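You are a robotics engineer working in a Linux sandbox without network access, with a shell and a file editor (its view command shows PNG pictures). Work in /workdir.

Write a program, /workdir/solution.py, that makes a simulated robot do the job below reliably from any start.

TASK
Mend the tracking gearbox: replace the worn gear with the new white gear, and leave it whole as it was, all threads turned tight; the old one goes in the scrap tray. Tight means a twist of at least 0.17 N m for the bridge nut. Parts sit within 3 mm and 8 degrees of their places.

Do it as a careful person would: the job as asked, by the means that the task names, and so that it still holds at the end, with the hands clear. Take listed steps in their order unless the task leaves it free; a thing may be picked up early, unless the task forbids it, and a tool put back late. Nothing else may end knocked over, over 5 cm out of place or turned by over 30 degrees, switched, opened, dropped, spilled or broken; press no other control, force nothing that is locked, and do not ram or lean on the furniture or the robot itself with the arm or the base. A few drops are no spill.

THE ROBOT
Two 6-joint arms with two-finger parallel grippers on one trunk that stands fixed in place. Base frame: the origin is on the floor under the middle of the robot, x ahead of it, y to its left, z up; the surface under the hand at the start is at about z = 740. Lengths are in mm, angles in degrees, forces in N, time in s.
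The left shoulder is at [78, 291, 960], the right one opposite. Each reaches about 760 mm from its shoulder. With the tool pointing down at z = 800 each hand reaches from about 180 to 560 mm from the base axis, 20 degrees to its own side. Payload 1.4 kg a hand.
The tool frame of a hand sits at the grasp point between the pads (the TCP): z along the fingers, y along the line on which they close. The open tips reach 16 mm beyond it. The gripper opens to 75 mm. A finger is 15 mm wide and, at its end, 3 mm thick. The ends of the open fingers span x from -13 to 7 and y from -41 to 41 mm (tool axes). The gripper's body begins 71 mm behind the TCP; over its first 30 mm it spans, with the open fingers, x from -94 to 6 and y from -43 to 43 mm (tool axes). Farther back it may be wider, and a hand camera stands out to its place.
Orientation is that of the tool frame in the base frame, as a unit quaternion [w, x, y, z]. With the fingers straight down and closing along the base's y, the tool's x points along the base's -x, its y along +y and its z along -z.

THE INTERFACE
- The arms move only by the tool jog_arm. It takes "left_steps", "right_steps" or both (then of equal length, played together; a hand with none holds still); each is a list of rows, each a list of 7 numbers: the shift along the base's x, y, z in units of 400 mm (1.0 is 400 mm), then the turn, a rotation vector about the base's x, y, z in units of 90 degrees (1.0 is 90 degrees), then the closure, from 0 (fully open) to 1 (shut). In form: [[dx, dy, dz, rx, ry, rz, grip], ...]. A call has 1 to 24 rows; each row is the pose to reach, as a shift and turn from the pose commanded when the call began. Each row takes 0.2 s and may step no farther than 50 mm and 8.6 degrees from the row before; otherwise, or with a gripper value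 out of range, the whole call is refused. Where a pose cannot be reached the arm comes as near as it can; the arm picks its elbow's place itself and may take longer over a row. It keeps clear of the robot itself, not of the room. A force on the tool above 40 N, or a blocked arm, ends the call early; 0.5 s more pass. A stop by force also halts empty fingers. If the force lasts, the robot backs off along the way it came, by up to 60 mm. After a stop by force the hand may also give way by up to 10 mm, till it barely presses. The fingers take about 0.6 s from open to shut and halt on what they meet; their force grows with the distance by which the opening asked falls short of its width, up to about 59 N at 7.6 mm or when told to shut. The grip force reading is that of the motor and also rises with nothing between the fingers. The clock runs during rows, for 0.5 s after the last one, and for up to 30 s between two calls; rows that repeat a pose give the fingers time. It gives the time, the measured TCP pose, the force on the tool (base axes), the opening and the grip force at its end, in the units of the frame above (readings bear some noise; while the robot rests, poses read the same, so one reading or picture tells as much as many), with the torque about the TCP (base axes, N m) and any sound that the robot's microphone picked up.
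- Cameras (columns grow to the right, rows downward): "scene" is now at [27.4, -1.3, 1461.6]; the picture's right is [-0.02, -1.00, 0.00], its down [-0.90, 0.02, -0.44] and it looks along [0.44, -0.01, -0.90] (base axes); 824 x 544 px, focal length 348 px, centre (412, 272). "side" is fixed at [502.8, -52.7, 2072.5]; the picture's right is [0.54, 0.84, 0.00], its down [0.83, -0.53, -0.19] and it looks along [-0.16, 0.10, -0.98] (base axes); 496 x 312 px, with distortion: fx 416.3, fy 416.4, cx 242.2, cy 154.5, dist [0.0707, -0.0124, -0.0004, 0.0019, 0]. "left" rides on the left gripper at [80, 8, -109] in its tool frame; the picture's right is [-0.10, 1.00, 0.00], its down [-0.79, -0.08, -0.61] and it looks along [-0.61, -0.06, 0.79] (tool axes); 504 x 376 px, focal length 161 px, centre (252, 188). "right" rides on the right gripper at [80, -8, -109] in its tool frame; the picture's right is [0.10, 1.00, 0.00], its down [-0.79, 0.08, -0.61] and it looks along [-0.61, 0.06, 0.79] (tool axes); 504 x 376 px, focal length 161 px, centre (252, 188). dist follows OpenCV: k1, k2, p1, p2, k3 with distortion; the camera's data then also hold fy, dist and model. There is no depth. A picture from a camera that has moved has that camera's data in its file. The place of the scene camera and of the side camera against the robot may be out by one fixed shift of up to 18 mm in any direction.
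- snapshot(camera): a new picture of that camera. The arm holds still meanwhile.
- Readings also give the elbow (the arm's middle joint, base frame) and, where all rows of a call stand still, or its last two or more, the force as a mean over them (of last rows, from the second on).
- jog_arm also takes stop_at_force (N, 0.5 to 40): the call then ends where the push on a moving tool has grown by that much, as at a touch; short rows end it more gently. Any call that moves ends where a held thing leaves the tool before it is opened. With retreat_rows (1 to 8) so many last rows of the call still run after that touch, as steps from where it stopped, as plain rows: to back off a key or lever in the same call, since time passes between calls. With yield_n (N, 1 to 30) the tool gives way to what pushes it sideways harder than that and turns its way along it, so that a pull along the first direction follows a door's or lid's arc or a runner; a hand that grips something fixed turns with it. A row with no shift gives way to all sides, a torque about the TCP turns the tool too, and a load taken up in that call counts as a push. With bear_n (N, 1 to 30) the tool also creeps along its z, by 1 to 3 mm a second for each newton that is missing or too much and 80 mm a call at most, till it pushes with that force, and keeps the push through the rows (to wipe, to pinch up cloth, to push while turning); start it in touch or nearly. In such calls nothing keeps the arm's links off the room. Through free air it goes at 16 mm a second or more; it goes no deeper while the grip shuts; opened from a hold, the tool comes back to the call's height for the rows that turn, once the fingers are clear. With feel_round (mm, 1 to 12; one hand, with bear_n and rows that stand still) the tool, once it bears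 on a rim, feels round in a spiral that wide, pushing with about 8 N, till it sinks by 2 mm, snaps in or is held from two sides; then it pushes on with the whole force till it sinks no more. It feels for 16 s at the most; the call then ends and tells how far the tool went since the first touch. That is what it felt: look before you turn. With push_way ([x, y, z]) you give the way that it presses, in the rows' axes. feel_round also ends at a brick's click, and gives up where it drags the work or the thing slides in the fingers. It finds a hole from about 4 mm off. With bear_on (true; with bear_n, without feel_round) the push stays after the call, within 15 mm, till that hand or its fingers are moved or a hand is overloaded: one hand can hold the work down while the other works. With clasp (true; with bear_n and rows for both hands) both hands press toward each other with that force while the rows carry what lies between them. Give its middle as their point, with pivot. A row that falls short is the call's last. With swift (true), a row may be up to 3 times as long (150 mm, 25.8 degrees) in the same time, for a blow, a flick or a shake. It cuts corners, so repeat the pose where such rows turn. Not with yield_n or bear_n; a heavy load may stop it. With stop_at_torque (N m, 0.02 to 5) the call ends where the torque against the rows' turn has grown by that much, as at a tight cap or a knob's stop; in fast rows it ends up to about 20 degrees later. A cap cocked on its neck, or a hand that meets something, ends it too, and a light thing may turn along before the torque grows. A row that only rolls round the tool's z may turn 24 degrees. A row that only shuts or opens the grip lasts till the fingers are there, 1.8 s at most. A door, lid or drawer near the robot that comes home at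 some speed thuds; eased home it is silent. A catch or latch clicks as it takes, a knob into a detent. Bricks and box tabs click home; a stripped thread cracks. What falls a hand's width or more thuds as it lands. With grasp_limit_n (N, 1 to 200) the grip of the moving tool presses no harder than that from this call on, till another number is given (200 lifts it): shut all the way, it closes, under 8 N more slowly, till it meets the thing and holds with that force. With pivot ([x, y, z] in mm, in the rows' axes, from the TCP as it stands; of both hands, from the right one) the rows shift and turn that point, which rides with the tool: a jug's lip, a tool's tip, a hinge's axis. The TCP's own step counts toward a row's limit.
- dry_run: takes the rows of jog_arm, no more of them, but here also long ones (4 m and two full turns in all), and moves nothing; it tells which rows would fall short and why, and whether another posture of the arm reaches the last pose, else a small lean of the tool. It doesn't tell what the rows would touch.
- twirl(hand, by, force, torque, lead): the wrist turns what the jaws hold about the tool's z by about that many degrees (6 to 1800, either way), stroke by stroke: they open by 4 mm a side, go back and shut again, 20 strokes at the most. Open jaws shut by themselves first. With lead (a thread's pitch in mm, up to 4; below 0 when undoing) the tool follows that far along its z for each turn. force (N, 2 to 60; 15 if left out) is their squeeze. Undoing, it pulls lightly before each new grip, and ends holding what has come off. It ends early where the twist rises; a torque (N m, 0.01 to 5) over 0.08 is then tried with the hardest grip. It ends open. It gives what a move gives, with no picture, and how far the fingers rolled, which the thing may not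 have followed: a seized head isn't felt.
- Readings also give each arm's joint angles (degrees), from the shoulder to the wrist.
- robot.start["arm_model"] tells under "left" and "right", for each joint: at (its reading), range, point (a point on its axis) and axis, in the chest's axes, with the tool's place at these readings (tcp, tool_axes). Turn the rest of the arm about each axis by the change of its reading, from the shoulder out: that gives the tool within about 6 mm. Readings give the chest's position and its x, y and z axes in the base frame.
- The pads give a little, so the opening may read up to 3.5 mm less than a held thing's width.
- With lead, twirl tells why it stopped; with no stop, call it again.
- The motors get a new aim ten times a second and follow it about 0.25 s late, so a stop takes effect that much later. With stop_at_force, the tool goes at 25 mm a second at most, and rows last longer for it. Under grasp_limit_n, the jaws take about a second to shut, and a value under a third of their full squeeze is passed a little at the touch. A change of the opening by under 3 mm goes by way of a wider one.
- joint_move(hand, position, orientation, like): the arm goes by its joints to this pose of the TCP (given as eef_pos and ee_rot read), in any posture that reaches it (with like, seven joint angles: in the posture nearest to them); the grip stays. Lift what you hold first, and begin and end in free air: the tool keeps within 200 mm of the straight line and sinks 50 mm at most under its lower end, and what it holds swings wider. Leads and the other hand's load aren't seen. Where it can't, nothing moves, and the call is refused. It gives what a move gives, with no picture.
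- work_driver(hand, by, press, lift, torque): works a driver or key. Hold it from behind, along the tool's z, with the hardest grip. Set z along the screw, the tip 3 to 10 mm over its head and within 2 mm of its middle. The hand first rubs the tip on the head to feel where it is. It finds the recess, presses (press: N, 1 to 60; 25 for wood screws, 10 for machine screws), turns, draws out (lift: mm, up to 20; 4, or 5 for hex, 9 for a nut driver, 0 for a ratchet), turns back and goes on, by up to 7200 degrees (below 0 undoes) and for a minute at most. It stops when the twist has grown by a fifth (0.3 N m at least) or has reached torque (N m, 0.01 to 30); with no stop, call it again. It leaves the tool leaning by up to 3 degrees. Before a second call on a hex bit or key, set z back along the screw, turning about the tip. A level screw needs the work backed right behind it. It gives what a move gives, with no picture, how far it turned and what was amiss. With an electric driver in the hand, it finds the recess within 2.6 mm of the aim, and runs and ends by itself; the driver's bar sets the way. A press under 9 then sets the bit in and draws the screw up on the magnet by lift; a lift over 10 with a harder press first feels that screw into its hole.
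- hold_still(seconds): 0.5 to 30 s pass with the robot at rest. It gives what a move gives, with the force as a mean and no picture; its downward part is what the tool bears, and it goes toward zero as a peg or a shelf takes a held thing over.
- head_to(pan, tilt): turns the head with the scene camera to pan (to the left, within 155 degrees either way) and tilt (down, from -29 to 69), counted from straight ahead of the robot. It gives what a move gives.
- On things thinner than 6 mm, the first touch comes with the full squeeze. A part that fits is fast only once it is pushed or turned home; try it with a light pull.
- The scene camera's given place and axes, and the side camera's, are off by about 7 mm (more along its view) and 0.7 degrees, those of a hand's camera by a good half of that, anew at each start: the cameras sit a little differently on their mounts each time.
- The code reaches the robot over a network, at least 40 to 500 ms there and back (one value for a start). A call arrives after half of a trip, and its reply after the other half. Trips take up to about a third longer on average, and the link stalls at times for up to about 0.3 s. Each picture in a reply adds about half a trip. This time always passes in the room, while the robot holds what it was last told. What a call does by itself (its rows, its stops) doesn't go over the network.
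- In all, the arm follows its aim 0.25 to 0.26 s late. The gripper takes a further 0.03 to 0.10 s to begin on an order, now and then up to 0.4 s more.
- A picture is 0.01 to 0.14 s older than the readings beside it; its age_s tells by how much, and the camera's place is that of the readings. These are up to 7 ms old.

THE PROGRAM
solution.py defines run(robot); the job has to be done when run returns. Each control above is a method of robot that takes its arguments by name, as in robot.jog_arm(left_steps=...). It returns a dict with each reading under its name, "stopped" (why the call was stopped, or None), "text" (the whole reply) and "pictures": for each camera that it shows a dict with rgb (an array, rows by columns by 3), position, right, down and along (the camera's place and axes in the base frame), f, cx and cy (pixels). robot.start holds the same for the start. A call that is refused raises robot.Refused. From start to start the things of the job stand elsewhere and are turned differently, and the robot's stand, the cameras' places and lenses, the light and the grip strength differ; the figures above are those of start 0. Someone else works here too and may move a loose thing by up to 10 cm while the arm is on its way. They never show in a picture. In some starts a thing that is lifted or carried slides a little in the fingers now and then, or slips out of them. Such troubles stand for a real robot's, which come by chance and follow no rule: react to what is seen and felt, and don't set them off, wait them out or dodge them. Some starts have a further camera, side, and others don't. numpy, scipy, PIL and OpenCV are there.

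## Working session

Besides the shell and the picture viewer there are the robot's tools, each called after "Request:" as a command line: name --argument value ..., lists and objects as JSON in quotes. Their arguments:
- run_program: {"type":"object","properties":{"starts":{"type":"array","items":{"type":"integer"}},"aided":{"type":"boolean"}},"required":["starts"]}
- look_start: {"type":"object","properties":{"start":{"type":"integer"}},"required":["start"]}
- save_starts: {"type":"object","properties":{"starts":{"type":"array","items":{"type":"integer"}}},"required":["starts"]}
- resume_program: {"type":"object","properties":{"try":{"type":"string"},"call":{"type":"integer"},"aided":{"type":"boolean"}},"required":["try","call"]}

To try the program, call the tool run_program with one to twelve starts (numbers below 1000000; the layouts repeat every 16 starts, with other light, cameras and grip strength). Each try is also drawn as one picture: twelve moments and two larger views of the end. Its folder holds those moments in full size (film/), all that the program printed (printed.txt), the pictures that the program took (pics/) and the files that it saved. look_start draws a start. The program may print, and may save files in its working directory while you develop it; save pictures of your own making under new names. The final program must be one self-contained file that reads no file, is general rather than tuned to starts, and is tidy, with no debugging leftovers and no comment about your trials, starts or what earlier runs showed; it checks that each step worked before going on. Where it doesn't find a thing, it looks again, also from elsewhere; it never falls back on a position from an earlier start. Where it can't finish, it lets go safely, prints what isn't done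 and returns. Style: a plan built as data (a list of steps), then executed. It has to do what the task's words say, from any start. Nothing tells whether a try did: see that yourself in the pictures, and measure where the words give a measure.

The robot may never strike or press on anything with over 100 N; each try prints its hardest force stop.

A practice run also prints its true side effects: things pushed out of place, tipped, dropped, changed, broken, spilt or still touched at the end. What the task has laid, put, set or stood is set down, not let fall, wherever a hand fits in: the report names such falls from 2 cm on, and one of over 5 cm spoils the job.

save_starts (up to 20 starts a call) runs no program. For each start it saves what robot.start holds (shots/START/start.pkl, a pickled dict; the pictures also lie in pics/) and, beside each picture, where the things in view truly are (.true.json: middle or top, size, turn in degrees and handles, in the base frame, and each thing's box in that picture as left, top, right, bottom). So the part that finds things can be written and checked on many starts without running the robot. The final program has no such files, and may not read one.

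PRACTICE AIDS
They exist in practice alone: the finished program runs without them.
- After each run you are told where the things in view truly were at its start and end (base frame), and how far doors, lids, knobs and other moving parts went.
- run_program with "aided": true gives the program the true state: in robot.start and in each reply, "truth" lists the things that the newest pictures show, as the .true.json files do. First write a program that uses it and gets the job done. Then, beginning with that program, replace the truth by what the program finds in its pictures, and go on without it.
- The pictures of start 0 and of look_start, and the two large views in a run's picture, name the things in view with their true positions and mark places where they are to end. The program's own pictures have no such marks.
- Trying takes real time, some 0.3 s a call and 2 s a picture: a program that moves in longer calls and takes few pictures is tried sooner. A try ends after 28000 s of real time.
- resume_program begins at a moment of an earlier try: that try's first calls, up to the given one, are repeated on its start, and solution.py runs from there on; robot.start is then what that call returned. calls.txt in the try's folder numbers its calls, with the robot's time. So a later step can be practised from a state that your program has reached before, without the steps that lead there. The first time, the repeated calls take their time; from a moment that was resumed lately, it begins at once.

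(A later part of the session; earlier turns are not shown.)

```bash
cd /workdir; cat dev/src/g_job.py
```

```text
# ---------------------------------------------------------------- moving the parts

class Mover(Planner):
    """Picks parts up, sets them down and slides them onto their pins."""

    def holding_at(self, place, yaw):
        """The tool's pose that brings the held part to the place; a round part is spun to suit the yaw."""
        target, kind, axis = place @ inverse(self.hold), KINDS[self.held], place[:3, 2]
        if kind.solids[0].round:
            closing, wanted = target[:3, 1], self.grip.pose(place, kind, yaw)[:3, 1]
            spin = np.arctan2(axis @ np.cross(closing, wanted), closing @ wanted)
            target = twist(np.r_[0, 0, 0, spin * axis], place[:3, 3]) @ target
        return target

    def height_over(self, place):
        """How high the held part's foot is over a place."""
        return self.place(self.held)[2, 3] - place[2, 3]

    def reach_for(self, name, grip, yaw):
        """Brings the open fingers round a part, looking on the way."""
        hand, kind, self.grip = grip.hand, KINDS[name], grip
        lever = kind.solids[0].b
        self.call_up(hand)
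        hand.closure = 1 - (grip.width(kind) + SLACK) / hand.OPEN
        hand.travel(shift(z=36) @ grip.pose(self.place(name), kind, yaw), self.safe_height)
        for stage in range(4):
            view = self.look(name in self.seated)
            if name in self.lying and self.watch(name, view) > 15:
                raise Trouble(f"the {name} has been moved")
            target = grip.pose(self.place(name), kind, yaw)
            self.say("reach", name, difference(target, hand.tool))
            if not stage:
                hand.glide(target, 9)
            elif hand.miss(target, lever) < 1 + 0.6 * stage:
                return
            hand.home_in(target, lever, 1.2)
        raise Trouble(f"the fingers do not get round the {name}")

    def take_hold(self, name, grip):
        """Notes that the shut fingers hold a part, which they have centred and squared."""
        self.check_grip(name)
        hold = inverse(self.hand.tool) @ self.place(name)
        hold[1, 3] = 0
        for axis in (2, 1) if grip.side else (2,):
            hold = moved(hold, np.r_[0, 0, 0, np.cross(hold[:3, axis], hold[:3, axis] * (1, 0, 1))])
        self.forget(name)
        self.held, self.hold, self.taken = name, hold, hold

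    def grope(self, target, radius, phase):
        """Circles the held part round the target in a widening spiral, rocking it a little about its pin."""
        centre = (target @ self.hold)[:3, 3]
        rock = 0.3 / POSTS[0] if self.grip.side else 0.02
        radii, angles = np.r_[np.linspace(0.5, radius, 22), 0, 0], phase + np.arange(24) * 2 * np.pi / 7.3
        steps = radii[:, None] * np.c_[np.cos(angles), np.sin(angles), np.zeros((24, 3)), rock * np.sin(1.45 * angles)]
        self.hand.follow(self.hand.path(twist(step, centre) @ target for step in steps), touching=True)

    def slide(self, stages):
        """Slides the held part straight along its pin, groping lightly where it sticks.

        Each stage is a height over the seat and how near it must come; tells whether it got through all.
        """
        hand, name = self.hand, self.held
        seated = shift(z=-self.height_over(self.seat(name))) @ hand.tool
        for height, slack in stages:
            for attempt in range(3):
                hand.glide(shift(z=height) @ seated, 4, touching=True)
                self.unsettle()
                self.check_grip(name)
                reached = self.height_over(self.seat(name))
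                self.say("slide", name, height, reached, difference(hand.tool, shift(z=height) @ seated))
                if abs(height - reached) < slack:
                    break
                if attempt == 2:
                    return False
                self.grope(shift(z=reached + 2.5 * np.sign(height - reached)) @ seated, 2 + attempt, 2.4 * attempt)
        return True

    def draw_off(self):
        """Draws the held part up off its pin; one that sticks is eased back and left there."""
        name, kind, start = self.held, KINDS[self.held], self.hand.tool
        foot, clear = self.height_over(self.seat(name)), kind.pin - kind.seat[2] + 9
        if not self.slide((height, 6) for height in np.linspace(foot, clear, int(abs(clear - foot) / 20) + 2)[1:]):
            self.hand.glide(start, 4, touching=True)
            self.forget(name)
            raise Trouble(f"the {name} sticks on its pin")

    def lift(self):
        """Lifts the held part straight up, clear of everything."""
        self.hand.rise(self.safe_height, 6)
        self.look()

    def pick(self, name, grip):
        seated = name in self.seated
        self.reach_for(name, grip, self.yaw_for(name, grip, self.place(name)))
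        self.hand.follow([0.0])
        self.take_hold(name, grip)
        if seated:
            self.draw_off()
        self.lift()

    def let_go(self):
        """Opens the fingers and draws them up."""
        hand = self.hand
        hand.follow([hand.joints, min(hand.gap + SLACK, hand.OPEN)], touching=True)
        self.held = None
        hand.rise(self.safe_height)

    def put_down(self, spot):
        """Sets the held part down on the spot, lets go, and checks that it lies there."""
        hand, name = self.hand, self.held
        yaw = self.yaw_for(name, self.grip, spot)
        hand.travel(self.holding_at(shift(z=30) @ spot, yaw), self.safe_height)
        self.look()
        hand.glide(self.holding_at(shift(z=-2.5) @ spot, yaw), 6, touching=True)
        self.check_grip(name)
        self.say("down", name, self.height_over(spot))
        if self.height_over(spot) > 9:
            raise Trouble(f"something is in the way of the {name}")
        self.lying[name] = shift(z=-self.height_over(spot)) @ self.place(name)
        self.kept.pop(name, None)
        self.let_go()
        self.watch(name, self.look())

    def park(self):
        """Lays the held part on a free spot of the board."""
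        self.put_down(self.choose_move(self.held, level(self.place(self.held)), self.grip)[1])

    def relay(self, name, goal=None):
        """Moves a part to a free spot; one that was turned up on the way has to be looked at afresh."""
        source = self.place(name)
        grip, spot = self.choose_move(name, source, goal=goal)
        self.say("relay", name, grip.hand.side, grip.lean, np.degrees(tilt(source)), np.degrees(tilt(spot)))
        self.pick(name, grip)
        self.put_down(spot)
        if tilt(source) > np.radians(45):
            self.forget(name)

    def fetch(self, name, goal):
        """Picks a part up so that it can go to the goal; one that lies askew or awkwardly is laid elsewhere first."""
        for _ in range(5):
            place = self.locate(name)
            grips = self.choose_grips(name, [place, goal]) if tilt(place) < np.radians(6) else []
            if grips:
                return self.pick(name, grips[0][1])
            self.relay(name, goal)
        raise Trouble(f"no hand can take the {name} to its place")

    def lower_onto_pin(self):
        """Aims the held part over its pin and slides it down; each time it does not go on, aims a little aside."""
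        hand, name, kind = self.hand, self.held, KINDS[self.held]
        yaw, top = self.yaw_for(name, self.grip, self.seat(name)), kind.pin - kind.seat[2]
        depths = np.linspace(top - 7, kind.lands - 3, int((top - kind.lands) / 18) + 2)
        stages = [(top - 7, 3.5)] + [(height, 6) for height in depths[1:]]
        hand.travel(self.holding_at(self.seat(name, top + 16), yaw), self.safe_height)
        self.look(True)
        for attempt in range(8):
            aside = shift(*np.sqrt(max(attempt - 1, 0)) * np.array([np.cos(2.4 * attempt), np.sin(2.4 * attempt)]))
            hand.glide(aside @ self.holding_at(self.seat(name, top + 4), yaw), 4)
            self.look(True)
            hand.home_in(aside @ self.holding_at(self.seat(name, top + 3), yaw), kind.solids[0].b, 0.6)
            self.say("aimed", name)
            if self.slide(stages):
                return
            wrong = self.height_over(self.seat(name, top))
            if abs(wrong) < 6:  # it rests on the pin's top, which tells how it truly sits in the fingers
                self.hold = self.taken = inverse(hand.tool) @ shift(z=-wrong) @ self.place(name)
            self.draw_off()
        raise Trouble(f"the {name} does not go onto its pin")


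class Turner(Mover):
    """Turns the nuts, stroke by stroke. A falling yaw screws a nut down."""
    TIGHT = 0.17  # N m
    MARGINS = (0.13, 0.04)  # added to that for the thread's friction and the noise: in full, and at the least
    HEAVY = 7.5  # N: a pull like this is lifting the gearbox, not just a nut
    OFF_PLATE = 5.2  # the fingertips keep this high over the plate, as their rubbing would feel like a tight nut

    def tips_over_plate(self, name, tool):
        return apply(tool, (7, 0, TIP))[2] - self.seat(name)[2, 3]

    def round_nut(self, name, height, yaw):
        """The tool's pose for turning a nut that stands at a height on its stud."""
        target = self.grip.pose(self.seat(name, np.clip(height, 0, THREAD)), KINDS[name], yaw)
        return shift(z=max(0, self.OFF_PLATE - self.tips_over_plate(name, target))) @ target

    def yaw_on(self, name):
        """The tool's yaw, counted without a break across the whole stroke."""
        bearing = self.hand.bearing(self.seat(name))
        return bearing + (np.degrees(heading(self.hand.tool)) - bearing + 180) % 360 - 180

    def circle(self, name, to, pitch=0.0, press=0.0):
        """A joint path round a nut from the present yaw to another, following a thread of that pitch."""
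        now = self.yaw_on(name)
        return self.hand.paced(self.hand.path(
            shift(z=-press * (yaw != now)) @ self.round_nut(name, self.seated[name] + pitch * (yaw - now) / 360, yaw)
            for yaw in np.linspace(now, to, int(abs(to - now) / 10) + 2)))

    def swing_to(self, name, to):
        """Opens the fingers and takes them round the nut to a yaw; the picture checks the count of its turns."""
        hand = self.hand
        hand.follow([hand.joints, KINDS[name].width + SLACK] + self.circle(name, to), swift=True)
        self.say("swung", name, "tips", self.tips_over_plate(name, hand.tool), difference(hand.tool, self.round_nut(name, self.seated[name], to)))
        counted = np.clip(self.seated[name], 0, THREAD)
        seen = self.height_on_pin(self.look(True), name, counted)
        if seen is not None and abs(seen - counted) > 2:
            self.seated[name] = np.clip(seen, 0, THREAD)

    def get_round(self, name):
        """Brings the open fingers round a nut; gives the swing that turns it."""
        self.call_up(self.choose_swing(name).grip.hand)
        swing = self.choose_swing(name)
        self.reach_for(name, swing.grip, swing.middle)
        return swing

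    def stroke(self, name, to, press=0.0, **options):
        """Shuts the fingers on a nut and turns it to a yaw; tells whether nothing stopped it."""
        before, path = self.yaw_on(name), self.circle(name, to, PITCH, press)
        done = self.hand.follow([path[0], 0.0] + path[1:], touching=True, swift=True, **options)
        self.seated[name] += PITCH * (self.yaw_on(name) - before) / 360
        self.unsettle()
        self.say("stroke", name, self.seated[name], done, "tips", self.tips_over_plate(name, self.hand.tool))
        self.check_grip(name)
        return done

    def comes_off(self, name):
        """Pulls lightly on the gripped nut and keeps it if it follows; else goes back down."""
        hand, before, height = self.hand, self.hand.tool, self.seated[name]
        self.take_hold(name, self.grip)
        hand.glide(shift(z=11) @ before, 4, touching=True)
        self.say("pull", name, hand.tool[2, 3] - before[2, 3])
        if hand.tool[2, 3] - before[2, 3] < 5 and hand.load < self.HEAVY:
            self.grope(shift(z=12) @ before, 3, 0)
            self.say("pull", name, hand.tool[2, 3] - before[2, 3], "groped")
        if hand.tool[2, 3] - before[2, 3] < 3 or hand.load > self.HEAVY:
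            hand.glide(before, 4, touching=True)
            self.held, self.seated[name] = None, height
        return self.held is not None

    def tighten(self, name, swing):
        """Turns a nut on in small steps; tells whether it came to resist hard enough.

        The first steps, with the fingers open, measure the joints' friction and set the hand's height. Where the
        twist stays level for some steps, the fingers are slipping on the nut, and the least margin has to do.
        """
        hand, frictions, torques = self.hand, [], [0.0] * 3
        yaw, last, step = min(swing.high, swing.middle + 70), max(swing.low, swing.middle - 70), 4

        def torque_at(yaw, touching):
            hand.follow(hand.path([self.round_nut(name, self.seated[name], yaw)]) * 6, touching)
            self.say("torque", name, yaw - swing.middle, self.yaw_on(name) - swing.middle, self.seated[name], "tips", self.tips_over_plate(name, hand.tool))
            return hand.torque
        self.swing_to(name, yaw)
        hand.landings = 0
        for count in range(6):
            yaw -= step
            frictions.append(torque_at(yaw, False))
            if count and abs(difference(self.round_nut(name, self.seated[name], yaw), hand.tool)[2]) < 1.8:
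                break
        hand.follow([0.0])
        self.unsettle()
        while yaw - step >= last:
            yaw -= step
            torques.append(torque_at(yaw, True) - np.mean(frictions[-2:]))
            self.seated[name] -= PITCH * step / 360
            self.check_grip(name)
            if np.mean(torques[-2:]) > self.TIGHT + self.MARGINS[0] or min(torques[-4:]) > self.TIGHT + self.MARGINS[1]:
                return self.tips_over_plate(name, hand.tool) > 2
            step = 10 if torques[-1] < self.TIGHT / 2 else 4
        return False

    def goes_tight(self, name, swing):
        """Tightens a nut; if it resists sooner than the count of its turns says, it must do so in another grip too."""
        return self.tighten(name, swing) and (
            self.seated[name] < 0.15 * PITCH or self.tighten(name, swing._replace(high=swing.middle + 10)))


# ---------------------------------------------------------------- the steps of the plan

class Job(Turner):
    """Each step goes on from whatever state an earlier attempt has left, and checks its result."""
    MOST_TURNS = THREAD / PITCH + 5

    def unscrew(self, name):
        """Undoes a nut and lifts it off its stud, in the same grip in which it comes free."""
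        swing = self.get_round(name)
        self.swing_to(name, swing.high)
        for _ in range(int(self.MOST_TURNS * 360 / (swing.high - swing.low))):
            self.swing_to(name, swing.low)
            free_at = swing.low + 360 * (THREAD - self.seated[name]) / PITCH
            last = free_at < swing.low + 30
            self.stroke(name, min(swing.high, max(swing.middle, free_at + 55) if last else free_at - 20))
            if last and self.comes_off(name):
                self.draw_off()
                return self.lift()
        raise Trouble(f"the {name} does not come off")

    def take_off(self, name):
        """Lays a part of the gearbox flat on the board."""
        self.locate(name)
        if name in self.seated and KINDS[name].lands:
            self.unscrew(name)
        if name == self.held:
            self.park()
        for _ in range(5):
            place = self.locate(name)
            if tilt(place) < np.radians(6) and abs(place[2, 3] - self.board[2, 3]) < 3:
                return
            self.relay(name)
        raise Trouble(f"the {name} does not come to lie flat on the board")

    def scrap(self, name):
        """Lays a part in the scrap tray."""
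        def floor():
            return self.locate("tray") @ shift(z=TRAY[0].high)
        if name != self.held:
            if self.in_tray(self.locate(name)):
                return
            self.fetch(name, floor())
        hand = self.hand
        hand.travel(self.holding_at(shift(z=60) @ floor(), self.yaw_for(name, self.grip, floor())), self.safe_height)
        self.watch("tray", self.look())
        self.put_down(floor())
        if not self.in_tray(self.lying[name]):
            raise Trouble(f"the {name} does not lie in the tray")

    def check_scrap(self, name):
        """Sees that a part still lies in the scrap tray, and else lays it there again."""
        self.scrap(name)
        view = self.peer_at(self.lying[name][:3, 3], 100)
        self.watch("tray", view)
        self.watch(name, view)

    def fit_on(self, name):
        """Puts a part on its pin and lets it go there."""
        kind = KINDS[name]
        if self.held:
            self.park()
        self.locate(name)
        if self.seated.get(name, np.inf) <= kind.lands:
            return
        self.fetch(name, self.seat(name))
        self.lower_onto_pin()
        self.seated[name] = kind.lands
        self.let_go()
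        height = self.height_on_pin(self.look(True), name, kind.lands)
        if height is None:
            self.forget(name)
            raise Trouble(f"the {name} is not on its pin")
        if height > kind.lands + 2.5:
            self.seated[name] = height
            raise Trouble(f"the {name} has not gone home")

    def screw_down(self, name):
        """Runs a nut down its stud in long strokes, and turns it tight in small steps."""
        self.fit_on(name)
        swing = self.get_round(name)
        self.swing_to(name, swing.low)
        for _ in range(int(2 * self.MOST_TURNS * 360 / (swing.high - swing.low))):
            self.swing_to(name, swing.high)
            spare = 360 * (self.seated[name] / PITCH - 0.4)
            free = spare > 20 and self.stroke(name, max(swing.low, swing.high - spare), 3.0, stop_at_torque=0.6)
            if not free and self.goes_tight(name, swing):
                break
        else:
            raise Trouble(f"the {name} does not go tight")
        self.swing_to(name, swing.middle)
        self.let_go()
        if self.seated[name] > 2:
            self.unscrew(name)
            raise Trouble(f"the {name} went on crooked")

    def withdraw(self):
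        """Takes the working hand clear of the work; unless it holds a part, its fingers open first."""
        if self.hand:
            if not self.held:
                self.let_go()
            self.rest(self.hand)

    def recover(self):
        """After a step went wrong: frees the hand unless it holds a part, and looks at everything anew."""
        self.snags[self.grip] += 1
        if self.held:
            self.hand.follow([0.0])
            if not self.has_between_fingers(self.held):
                self.forget(self.held)
        self.withdraw()
        if self.board is not None:
            self.review()

    def carry_out(self, step, *things):
        """Tries a step a few times; gives what went wrong the last time, or None once it has worked."""
        self.snags.clear()
        for attempt in range(8):
            try:
                if attempt:
                    self.recover()
                step(self, *things)
                return None
            except (Trouble, self.robot.Refused, np.linalg.LinAlgError) as error:
                trouble = error
                self.say("TROUBLE", None, error)
        return trouble

    def give_up(self):
        """Sets down what the hand holds and takes it clear."""
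        if self.held:
            self.park()
        self.withdraw()


PLAN = [
    ("find the gearbox", Job.survey),
    ("choose where to lay the plate", Job.keep_spot, "plate"),
    ("undo the right nut and lay it aside", Job.take_off, "right nut"),
    ("undo the left nut and lay it aside", Job.take_off, "left nut"),
    ("take the plate off", Job.take_off, "plate"),
    ("take the orange gear off", Job.take_off, "orange gear"),
    ("take the blue gear off", Job.take_off, "blue gear"),
    ("put the worn gear in the scrap tray", Job.scrap, "worn gear"),
    ("fit the white gear", Job.fit_on, "white gear"),
    ("put the blue gear back", Job.fit_on, "blue gear"),
    ("put the orange gear back", Job.fit_on, "orange gear"),
    ("put the plate back", Job.fit_on, "plate"),
    ("put the left nut on", Job.fit_on, "left nut"),
    ("screw the left nut tight", Job.screw_down, "left nut"),
    ("put the right nut on", Job.fit_on, "right nut"),
    ("screw the right nut tight", Job.screw_down, "right nut"),
    ("see that the worn gear is still in the tray", Job.check_scrap, "worn gear"),
    ("take the hands clear", Job.withdraw),
]


def run(robot):
    job = Job(robot)
    for number, (words, *step) in enumerate(PLAN):
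        trouble = job.carry_out(*step)
        job.say("MARK", None, number, words)
        if trouble:
            job.carry_out(Job.give_up)
            print(f"Could not {words}: {trouble}.")
            print("Not done: " + "; ".join(later[0] for later in PLAN[number:]) + ".")
            return
    print("The gearbox is mended.")
```

```bash
cd /workdir; sed -n 76,176p runs/020_start49/trace.txt | cut -c1-170; cat runs/020_start49/printed.txt
```

```text
  104 true  428 0.89  [-0.6  0.3  1.1 -0.1 -0.5  0.1] L gap 37.8 Fz 1 Mz 0.02 | chassis moved [1. 0. 0.] yaw 0 tilt 0
  104 reach left nut [  0.1  -0.9 -37.6  -0.1   0.6  -0.1] L gap 37.8 Fz 1 Mz 0.02 | true [ -1 105  84] yaw -90 tilt 0 err [ 1.  -0.   0.4] mytilt 0.0
  107 true  339 0.88  [ 0.2 -0.1  0.6 -0.   0.1  0.1] L gap 37.8 Fz 2 Mz 0.02 | chassis moved [1. 0. 0.] yaw 0 tilt 0
  107 reach left nut [ 0.4  0.8 -1.2  0.2 -0.2 -0.1] L gap 37.8 Fz 2 Mz 0.02 | true [ -1 105  84] yaw -90 tilt 0 err [ 1.  -0.   0.4] mytilt 0.0
  109 swung left nut tips 2.48 [-0.6  0.9 -2.7  0.2  0.2 -0.2] L gap 37.8 Fz -0 Mz -0.02 | true [ -1 105  84] yaw -90 tilt 0 err [ 1.  -0.   0.4] mytilt 0.0
  110 true  237 0.83  [-0.4 -0.9 -0.5  0.2 -0.3  0.1] L gap 37.8 Fz -0 Mz -0.02 | chassis moved [1. 0. 0.] yaw 0 tilt 0
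  110 on pin left nut 0.78 [-0.2  0.   0.  -0.  -0.   0. ] L gap 37.8 Fz -0 Mz -0.02 | true [ -1 105  84] yaw -90 tilt 0 err [ 1.  -0.   0.4] mytilt 0.0
  112 swung left nut tips 3.11 [-0.4  2.2 -2.1  0.5  0.6  0.5] L gap 37.8 Fz 0 Mz 0.03 | true [ -1 105  84] yaw -90 tilt 0 err [ 1.  -0.   0.4] mytilt 0.0
  113 true  214 0.7  [ 1.8 -1.1 -1.8  0.2  1.3 -0.1] L gap 37.8 Fz 0 Mz 0.03 | chassis moved [1. 0. 0.] yaw 0 tilt 0
  113 on pin left nut 0.44 [ 0.1 -0.1 -0.8 -0.  -0.  -0. ] L gap 37.8 Fz 0 Mz 0.03 | true [ -1 105  84] yaw -90 tilt 0 err [ 1.  -0.   0.4] mytilt 0.0
  114 stroke left nut 0.55 True tips 5.23 L gap 23.4 Fz 0 Mz -0.08 | true [ -1 105  85] yaw 110 tilt 0 err [ 1. -0. -0.] mytilt 0.0
  117 swung left nut tips 3.97 [-0.3  2.5 -1.2  0.4  0.4  0.4] L gap 37.4 Fz -0 Mz 0.04 | true [ -1 105  85] yaw 110 tilt 0 err [ 1. -0. -0.] mytilt 0.0
  118 true  217 0.73  [ 0.5 -0.4 -1.5  0.3  0.8 -0.1] L gap 37.4 Fz -0 Mz 0.04 | chassis moved [1. 0. 0.] yaw 0 tilt 0
  118 on pin left nut 0.39 [ 0.2 -0.2 -0.9 -0.  -0.  -0. ] L gap 37.4 Fz -0 Mz 0.04 | true [ -1 105  85] yaw 110 tilt 0 err [ 1. -0. -0.] mytilt 0.0
  119 stroke left nut 1.11 True tips 4.69 L gap 23.8 Fz 1 Mz -0.07 | true [ -1 105  86] yaw -51 tilt 0 err [ 1.  -0.  -0.5] mytilt 0.0
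  122 swung left nut tips 4.06 [-0.3  2.1 -1.1  0.4  0.4  0.3] L gap 37.8 Fz -0 Mz 0.05 | true [ -1 105  86] yaw -51 tilt 0 err [ 1.  -0.  -0.5] mytilt 0.0
  123 true  220 0.73  [ 0.2 -0.5 -1.2  0.2  0.6 -0.1] L gap 37.8 Fz -0 Mz 0.05 | chassis moved [1. 0. 0.] yaw 0 tilt 0
  123 on pin left nut 0.48 [ 0.3 -0.3 -0.1 -0.  -0.  -0. ] L gap 37.8 Fz -0 Mz 0.05 | true [ -1 105  86] yaw -51 tilt 0 err [ 1.  -0.  -0.5] mytilt 0.0
  124 stroke left nut 1.66 True tips 5.94 L gap 23.4 Fz -1 Mz -0.06 | true [ -1 105  86] yaw 148 tilt 0 err [ 1.  -0.   0.1] mytilt 0.0
  126 swung left nut tips 4.21 [ 0.2  2.2 -1.   0.3  0.1  0.4] L gap 37.4 Fz -0 Mz 0.01 | true [ -1 105  86] yaw 148 tilt 0 err [ 1.  -0.   0.1] mytilt 0.0
  127 true  209 0.7  [ 0.3 -0.3 -1.2  0.   0.6 -0.2] L gap 37.4 Fz -0 Mz 0.01 | chassis moved [1. 0. 0.] yaw 0 tilt 0
  127 on pin left nut 0.49 [ 0.3 -0.3 -0.4 -0.  -0.  -0. ] L gap 37.4 Fz -0 Mz 0.01 | true [ -1 105  86] yaw 148 tilt 0 err [ 1.  -0.   0.1] mytilt 0.0
  128 stroke left nut 2.21 True tips 6.4 L gap 23.4 Fz -1 Mz -0.05 | true [ -1 105  87] yaw -13 tilt 0 err [ 1.  -0.  -0.4] mytilt 0.0
  131 swung left nut tips 5.1 [ 0.8  0.9 -0.4  0.2 -0.   0. ] L gap 37.4 Fz 1 Mz 0.02 | true [ -1 105  87] yaw -13 tilt 0 err [ 1.  -0.  -0.4] mytilt 0.0
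  132 true  221 0.71  [-0.4  0.2 -1.7 -0.3  0.7  0.3] L gap 37.4 Fz 1 Mz 0.02 | chassis moved [1. 0. 0.] yaw 0 tilt 0
  132 on pin left nut 0.49 [ 0.2 -0.2  0.7 -0.   0.   0. ] L gap 37.4 Fz 1 Mz 0.02 | true [ -1 105  87] yaw -13 tilt 0 err [ 1.  -0.  -0.4] mytilt 0.0
  133 stroke left nut 2.77 True tips 7.23 L gap 23.8 Fz 0 Mz -0.06 | true [ -1 105  87] yaw -174 tilt 0 err [ 1.  -0.   0.2] mytilt 0.0
  135 swung left nut tips 5.25 [-0.5  0.6 -0.8  0.3  0.1  0. ] L gap 37.8 Fz -1 Mz 0.04 | true [ -1 105  87] yaw -174 tilt 0 err [ 1.  -0.   0.2] mytilt 0.0
  136 true  242 0.73  [ 2.  -0.2  0.2 -0.5  0.8 -0.3] L gap 37.8 Fz -1 Mz 0.04 | chassis moved [1. 0. 0.] yaw 0 tilt 0
  136 on pin left nut 0.5 [ 0.5 -0.5  0.1 -0.  -0.  -0. ] L gap 37.8 Fz -1 Mz 0.04 | true [ -1 105  87] yaw -174 tilt 0 err [ 1.  -0.   0.2] mytilt 0.0
  137 stroke left nut 3.32 True tips 7.07 L gap 23.4 Fz -0 Mz -0.07 | true [  0 105  88] yaw 26 tilt 0 err [ 0.  -0.  -0.3] mytilt 0.0
  140 swung left nut tips 6.45 [ 0.6  1.7 -0.1  0.1  0.   0.1] L gap 37.4 Fz 0 Mz 0.06 | true [  0 105  88] yaw 26 tilt 0 err [ 0.  -0.  -0.3] mytilt 0.0
  141 true  243 0.74  [ 0.1  0.2 -0.2 -0.5  0.8  0.1] L gap 37.4 Fz 0 Mz 0.06 | chassis moved [0. 0. 0.] yaw 0 tilt 0
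  141 on pin left nut 0.51 [ 0.5 -0.5  0.9 -0.  -0.  -0. ] L gap 37.4 Fz 0 Mz 0.06 | true [  0 105  88] yaw 26 tilt 0 err [ 0.  -0.  -0.3] mytilt 0.0
  142 stroke left nut 3.88 True tips 7.98 L gap 23.8 Fz 0 Mz -0.03 | true [  0 105  88] yaw -134 tilt 0 err [ 0.  -0.   0.3] mytilt 0.0
  144 swung left nut tips 6.95 [ 1.5  0.5 -0.2 -0.1  0.   0.2] L gap 37.4 Fz -1 Mz 0.03 | true [  0 105  88] yaw -134 tilt 0 err [ 0.  -0.   0.3] mytilt 0.0
  145 true  236 0.72  [ 0.3  0.1 -1.1 -0.7  1.   0.1] L gap 37.4 Fz -1 Mz 0.03 | chassis moved [0. 0. 0.] yaw 0 tilt 0
  145 on pin left nut 0.49 [ 0.4 -0.4  1.5 -0.  -0.  -0. ] L gap 37.4 Fz -1 Mz 0.03 | true [  0 105  88] yaw -134 tilt 0 err [ 0.  -0.   0.3] mytilt 0.0
  146 stroke left nut 4.43 True tips 8.43 L gap 23.8 Fz 0 Mz -0.07 | true [  0 105  89] yaw 65 tilt 0 err [ 0.  -0.  -0.2] mytilt 0.0
  148 swung left nut tips 7.61 [ 1.   1.7 -0.1 -0.  -0.   0. ] L gap 37.8 Fz -1 Mz 0.03 | true [  0 105  89] yaw 65 tilt 0 err [ 0.  -0.  -0.2] mytilt 0.0
  149 true  246 0.74  [ 0.   0.2 -0.1 -0.4  0.4  0.3] L gap 37.8 Fz -1 Mz 0.03 | chassis moved [0. 0. 0.] yaw 0 tilt 0
  149 on pin left nut 0.51 [ 0.3 -0.3  2.6 -0.  -0.  -0. ] L gap 37.8 Fz -1 Mz 0.03 | true [  0 105  89] yaw 65 tilt 0 err [ 0.  -0.  -0.2] mytilt 0.0
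  150 stroke left nut 4.98 True tips 9.29 L gap 23.4 Fz 1 Mz -0.04 | true [ -1 105  89] yaw -98 tilt 0 err [ 1.  -0.   0.4] mytilt 0.0
  152 swung left nut tips 8.1 [ 1.5  1.8 -0.2  0.  -0.1  0.4] L gap 37.4 Fz -0 Mz 0.03 | true [ -1 105  89] yaw -97 tilt 0 err [ 1.  -0.   0.4] mytilt 0.0
  153 true  239 0.73  [ 0.9  0.9  0.4 -0.4  0.1 -0. ] L gap 37.4 Fz -0 Mz 0.03 | chassis moved [1. 0. 0.] yaw 0 tilt 0
  153 on pin left nut 0.57 [ 0.5 -0.4  2.7 -0.  -0.  -0. ] L gap 37.4 Fz -0 Mz 0.03 | true [ -1 105  89] yaw -97 tilt 0 err [ 1.  -0.   0.4] mytilt 0.0
  154 stroke left nut 3.29 True tips 6.95 L gap 23.8 Fz -2 Mz -0.08 | true [ -1 105  90] yaw 102 tilt 0 err [ 1.  -0.  -2.3] mytilt 0.0
  156 swung left nut tips 6.23 [-0.1  2.3 -0.3  0.1  0.3  0.1] L gap 37.8 Fz -0 Mz 0.04 | true [ -1 105  90] yaw 103 tilt 0 err [ 1.  -0.  -2.3] mytilt 0.0
  157 true  258 0.78  [-0.8  0.1 -0.6 -0.4  0.2  0.4] L gap 37.8 Fz -0 Mz 0.04 | chassis moved [1. 0. 0.] yaw 0 tilt 0
  157 on pin left nut 0.6 [ 0.2 -0.2  3.2  0.   0.  -0. ] L gap 37.8 Fz -0 Mz 0.04 | true [ -1 105  90] yaw 103 tilt 0 err [ 1.  -0.  -2.3] mytilt 0.0
  158 stroke left nut 3.84 True tips 8.69 L gap 23.8 Fz 0 Mz -0.05 | true [ -1 105  90] yaw -58 tilt 0 err [ 1.  -0.  -1.8] mytilt 0.0
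  160 swung left nut tips 6.76 [ 0.4  1.4 -0.3 -0.1  0.1  0.2] L gap 37.8 Fz -1 Mz 0.03 | true [ -1 105  90] yaw -58 tilt 0 err [ 1.  -0.  -1.8] mytilt 0.0
  161 true  262 0.79  [ 0.2  0.2  0.3 -0.2  0.1 -0. ] L gap 37.8 Fz -1 Mz 0.03 | chassis moved [1. 0. 0.] yaw 0 tilt 0
  161 on pin left nut 0.63 [ 0.2 -0.2  3.7  0.   0.   0. ] L gap 37.8 Fz -1 Mz 0.03 | true [ -1 105  90] yaw -58 tilt 0 err [ 1.  -0.  -1.8] mytilt 0.0
  162 stroke left nut 4.4 True tips 8.1 L gap 23.4 Fz 0 Mz -0.06 | true [ -1 104  90] yaw 142 tilt 0 err [ 1.   1.  -1.2] mytilt 0.0
  164 swung left nut tips 8.21 [ 1.2  1.   0.6 -0.2 -0.   0.1] L gap 37.4 Fz -0 Mz 0.03 | true [ -1 105  90] yaw 142 tilt 0 err [ 1.  -0.  -1.2] mytilt 0.0
  165 true  262 0.77  [-0.5 -0.1 -0.1 -0.4  0.1  0.3] L gap 37.4 Fz -0 Mz 0.03 | chassis moved [1. 0. 0.] yaw 0 tilt 0
  165 on pin left nut 0.51 [ 0.2 -0.2  4.2  0.   0.  -0. ] L gap 37.4 Fz -0 Mz 0.03 | true [ -1 105  90] yaw 142 tilt 0 err [ 1.  -0.  -1.2] mytilt 0.0
  166 stroke left nut 4.95 True tips 10.39 L gap 23.8 Fz -1 Mz -0.06 | true [ -1 105  91] yaw -19 tilt 1 err [ 1.  -0.  -1.6] mytilt 0.0
  168 swung left nut tips 7.87 [ 1.1  1.7 -0.4  0.2 -0.2  0.5] L gap 37.8 Fz 0 Mz 0.03 | true [  0 105  90] yaw -19 tilt 0 err [ 0.  -0.  -0.6] mytilt 0.0
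  169 true  250 0.77  [ 0.8  0.5  0.3  0.  -0.2 -0.3] L gap 37.8 Fz 0 Mz 0.03 | chassis moved [1. 0. 0.] yaw 0 tilt 0
  169 on pin left nut 0.6 [ 0.5 -0.4  2.8 -0.  -0.  -0. ] L gap 37.8 Fz 0 Mz 0.03 | true [  0 105  90] yaw -19 tilt 0 err [ 0.  -0.  -0.6] mytilt 0.0
  170 stroke left nut 3.34 True tips 8.78 L gap 23.8 Fz -0 Mz -0.07 | true [ -1 105  90] yaw 179 tilt 0 err [ 1.  -0.  -2.3] mytilt 0.0
  173 swung left nut tips 6.71 [ 1.2  1.4  0.1 -0.1  0.   0.2] L gap 37.4 Fz -1 Mz 0.01 | true [ -1 105  90] yaw 179 tilt 0 err [ 1.  -0.  -2.3] mytilt 0.0
  174 true  257 0.78  [-0.8  0.2 -1.4 -0.4  0.3  0.2] L gap 37.4 Fz -1 Mz 0.01 | chassis moved [1. 0. 0.] yaw 0 tilt 0
  174 on pin left nut 0.52 [ 0.2 -0.2  3.6  0.   0.  -0. ] L gap 37.4 Fz -1 Mz 0.01 | true [ -1 105  90] yaw 179 tilt 0 err [ 1.  -0.  -2.3] mytilt 0.0
  175 stroke left nut 3.9 True tips 7.58 L gap 23.4 Fz 0 Mz -0.01 | true [ -1 105  91] yaw 21 tilt 1 err [ 1.  -0.  -2.7] mytilt 0.0
  178 swung left nut tips 7.14 [-0.5  3.2 -0.   0.4  0.2  0.4] L gap 37.4 Fz -2 Mz 0.05 | true [ -1 105  90] yaw 21 tilt 0 err [ 1.  -0.  -1.7] mytilt 0.0
  179 true  256 0.77  [ 0.6 -0.  -0.  -0.4  0.  -0. ] L gap 37.4 Fz -2 Mz 0.05 | chassis moved [1. 0. 0.] yaw 0 tilt 0
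  179 on pin left nut 0.54 [ 0.2 -0.1  3.5 -0.   0.  -0. ] L gap 37.4 Fz -2 Mz 0.05 | true [ -1 105  90] yaw 21 tilt 0 err [ 1.  -0.  -1.7] mytilt 0.0
  180 stroke left nut 4.45 True tips 9.34 L gap 23.8 Fz 0 Mz -0.05 | true [ -1 105  90] yaw -138 tilt 0 err [ 1.  -0.  -1.1] mytilt 0.0
  182 swung left nut tips 7.92 [ 1.7  1.2  0.2 -0.1 -0.1  0.1] L gap 37.8 Fz -1 Mz 0.01 | true [ -1 105  90] yaw -138 tilt 0 err [ 1.  -0.  -1.1] mytilt 0.0
  183 true  256 0.78  [-0.7 -0.2 -0.6 -0.2  0.3  0.2] L gap 37.8 Fz -1 Mz 0.01 | chassis moved [1. 0. 0.] yaw 0 tilt 0
  183 on pin left nut 0.57 [ 0.2 -0.1  4.1  0.   0.  -0. ] L gap 37.8 Fz -1 Mz 0.01 | true [ -1 105  90] yaw -138 tilt 0 err [ 1.  -0.  -1.1] mytilt 0.0
  184 stroke left nut 5.01 True tips 10.19 L gap 23.8 Fz 0 Mz -0.01 | true [  0 105  90] yaw 61 tilt 0 err [ 0.  -0.  -0.6] mytilt 0.0
  187 swung left nut tips 7.96 [ 1.6  1.8 -0.3  0.1 -0.2  0.5] L gap 37.8 Fz -2 Mz 0.01 | true [ -1 105  90] yaw 61 tilt 0 err [ 1.  -0.  -0.6] mytilt 0.0
  188 true  247 0.76  [ 0.7  0.1  0.4 -0.1  0.  -0.2] L gap 37.8 Fz -2 Mz 0.01 | chassis moved [1. 0. 0.] yaw 0 tilt 0
  188 on pin left nut 0.54 [ 0.4 -0.3  2.9 -0.  -0.  -0. ] L gap 37.8 Fz -2 Mz 0.01 | true [ -1 105  90] yaw 61 tilt 0 err [ 1.  -0.  -0.6] mytilt 0.0
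  189 stroke left nut 5.56 True tips 9.76 L gap 23.4 Fz 0 Mz -0.07 | true [ -1 104  91] yaw -99 tilt 1 err [ 1.  1. -1.] mytilt 0.0
  191 swung left nut tips 9.2 [ 0.8  0.7  0.4 -0.2  0.   0.3] L gap 37.4 Fz -0 Mz -0.01 | true [ -1 104  90] yaw -98 tilt 0 err [ 1.  1. -0.] mytilt 0.0
  192 true  262 0.77  [ 0.3  0.1  0.1 -0.2  0.1 -0. ] L gap 37.4 Fz -0 Mz -0.01 | chassis moved [1. 0. 0.] yaw 0 tilt 0
  192 on pin left nut 0.54 [ 0.5 -0.4  3.4 -0.  -0.   0. ] L gap 37.4 Fz -0 Mz -0.01 | true [ -1 104  90] yaw -98 tilt 0 err [ 1.  1. -0.] mytilt 0.0
  193 stroke left nut 5.94 True tips 10.47 L gap 23.8 Fz -1 Mz -0.04 | true [ -1 105  91] yaw 40 tilt 2 err [ 1.  -0.  -0.7] mytilt 0.0
TROUBLE 193 Trouble('the left nut does not come off')
MARK trouble: call 193, sim 433 s, real 753 s
  199 review  343 0.91 [ 1.1 -0.3  0.1  0.   0.   0.6] L gap 37.8 Fz 1 Mz 0.00 | chassis moved [1. 0. 0.] yaw 0 tilt 0
  202 true  411 0.85  [-1.3  0.4  0.4  0.2 -0.7  0.2] L gap 37.8 Fz 0 Mz -0.04 | chassis moved [1. 0. 0.] yaw 0 tilt 0
  202 reach left nut [  1.   -0.4 -37.6  -0.    0.2  -0.5] L gap 37.8 Fz 0 Mz -0.04 | true [ -1 105  90] yaw 40 tilt 0 err [ 1.  -0.   0.3] mytilt 0.0
  206 true  343 0.86  [-0.1  0.2  0.8  0.3 -0.   0.2] L gap 37.8 Fz 0 Mz 0.03 | chassis moved [1. 0. 0.] yaw 0 tilt 0
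  206 reach left nut [-0.2  0.1 -1.  -0.3 -0.3  0.1] L gap 37.8 Fz 0 Mz 0.03 | true [ -1 105  90] yaw 40 tilt 0 err [ 1.  -0.   0.3] mytilt 0.0
  209 swung left nut tips 7.78 [-2.  -0.4 -1.4  0.3  0.8 -0.2] L gap 37.8 Fz 1 Mz -0.03 | true [ -1 105  90] yaw 40 tilt 0 err [ 1.  -0.   0.3] mytilt 0.0
  210 true  269 0.88  [-1.3 -0.   0.1 -0.7 -0.5 -0.3] L gap 37.8 Fz 1 Mz -0.03 | chassis moved [1. 0. 0.] yaw 0 tilt 0
  210 on pin left nut 0.94 [-0.3  0.1  5.6  0.  -0.  -0. ] L gap 37.8 Fz 1 Mz -0.03 | true [ -1 105  90] yaw 40 tilt 0 err [ 1.  -0.   0.3] mytilt 0.0
  212 swung left nut tips 8.1 [ 1.7  0.6 -1.1  0.2  0.5  0.1] L gap 37.8 Fz 0 Mz 0.04 | true [ -1 105  90] yaw 40 tilt 0 err [ 1.  -0.   0.3] mytilt 0.0
  213 true  239 0.74  [ 1.1 -0.4 -0.2  0.1  0.4 -0.4] L gap 37.8 Fz 0 Mz 0.04 | chassis moved [1. 0. 0.] yaw 0 tilt 0
  213 on pin left nut 0.54 [ 0.2 -0.3  3.8 -0.  -0.   0. ] L gap 37.8 Fz 0 Mz 0.04 | true [ -1 105  90] yaw 40 tilt 0 err [ 1.  -0.   0.3] mytilt 0.0
  214 stroke left nut 6.22 True tips 11.66 L gap 23.4 Fz -0 Mz -0.07 | true [  0 105  92] yaw 139 tilt 0 err [ 0.  -0.  -1.6] mytilt 0.0
  215 pull left nut 9.32 L gap 23.4 Fz -2 Mz -0.02 | true [  0 104 102] yaw 139 tilt 0 err [ 0.7  1.8 -2.3] mytilt 0.6
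  216 slide left nut 22.0 22.52 [ 0.7 -1.2  0.5  0.   0.  -0.1] L gap 23.4 Fz -2 Mz 0.02 | true [  1 104 109] yaw 139 tilt 0 err [ 0.3  0.7 -2.1] mytilt 0.6
  219 hold left nut 0.55 [-1.8 -0.  -0.2 -0.  -0.1  0. ] 0.0 [-1.4 -0.  -1.4  0.  -2.   0. ] L gap 23.4 Fz -2 Mz 0.03 | true [  2 104 127] yaw 139 tilt 1 err [-0.4  0.1 -
  219 true  430 0.96  [-2.4  0.9  0.3  0.1 -1.1  0.3] L gap 23.4 Fz -2 Mz 0.03 | chassis moved [1. 0. 0.] yaw 0 tilt 0
The gearbox is mended. 1412.9 [(193, 'the left nut does not come off')]
```

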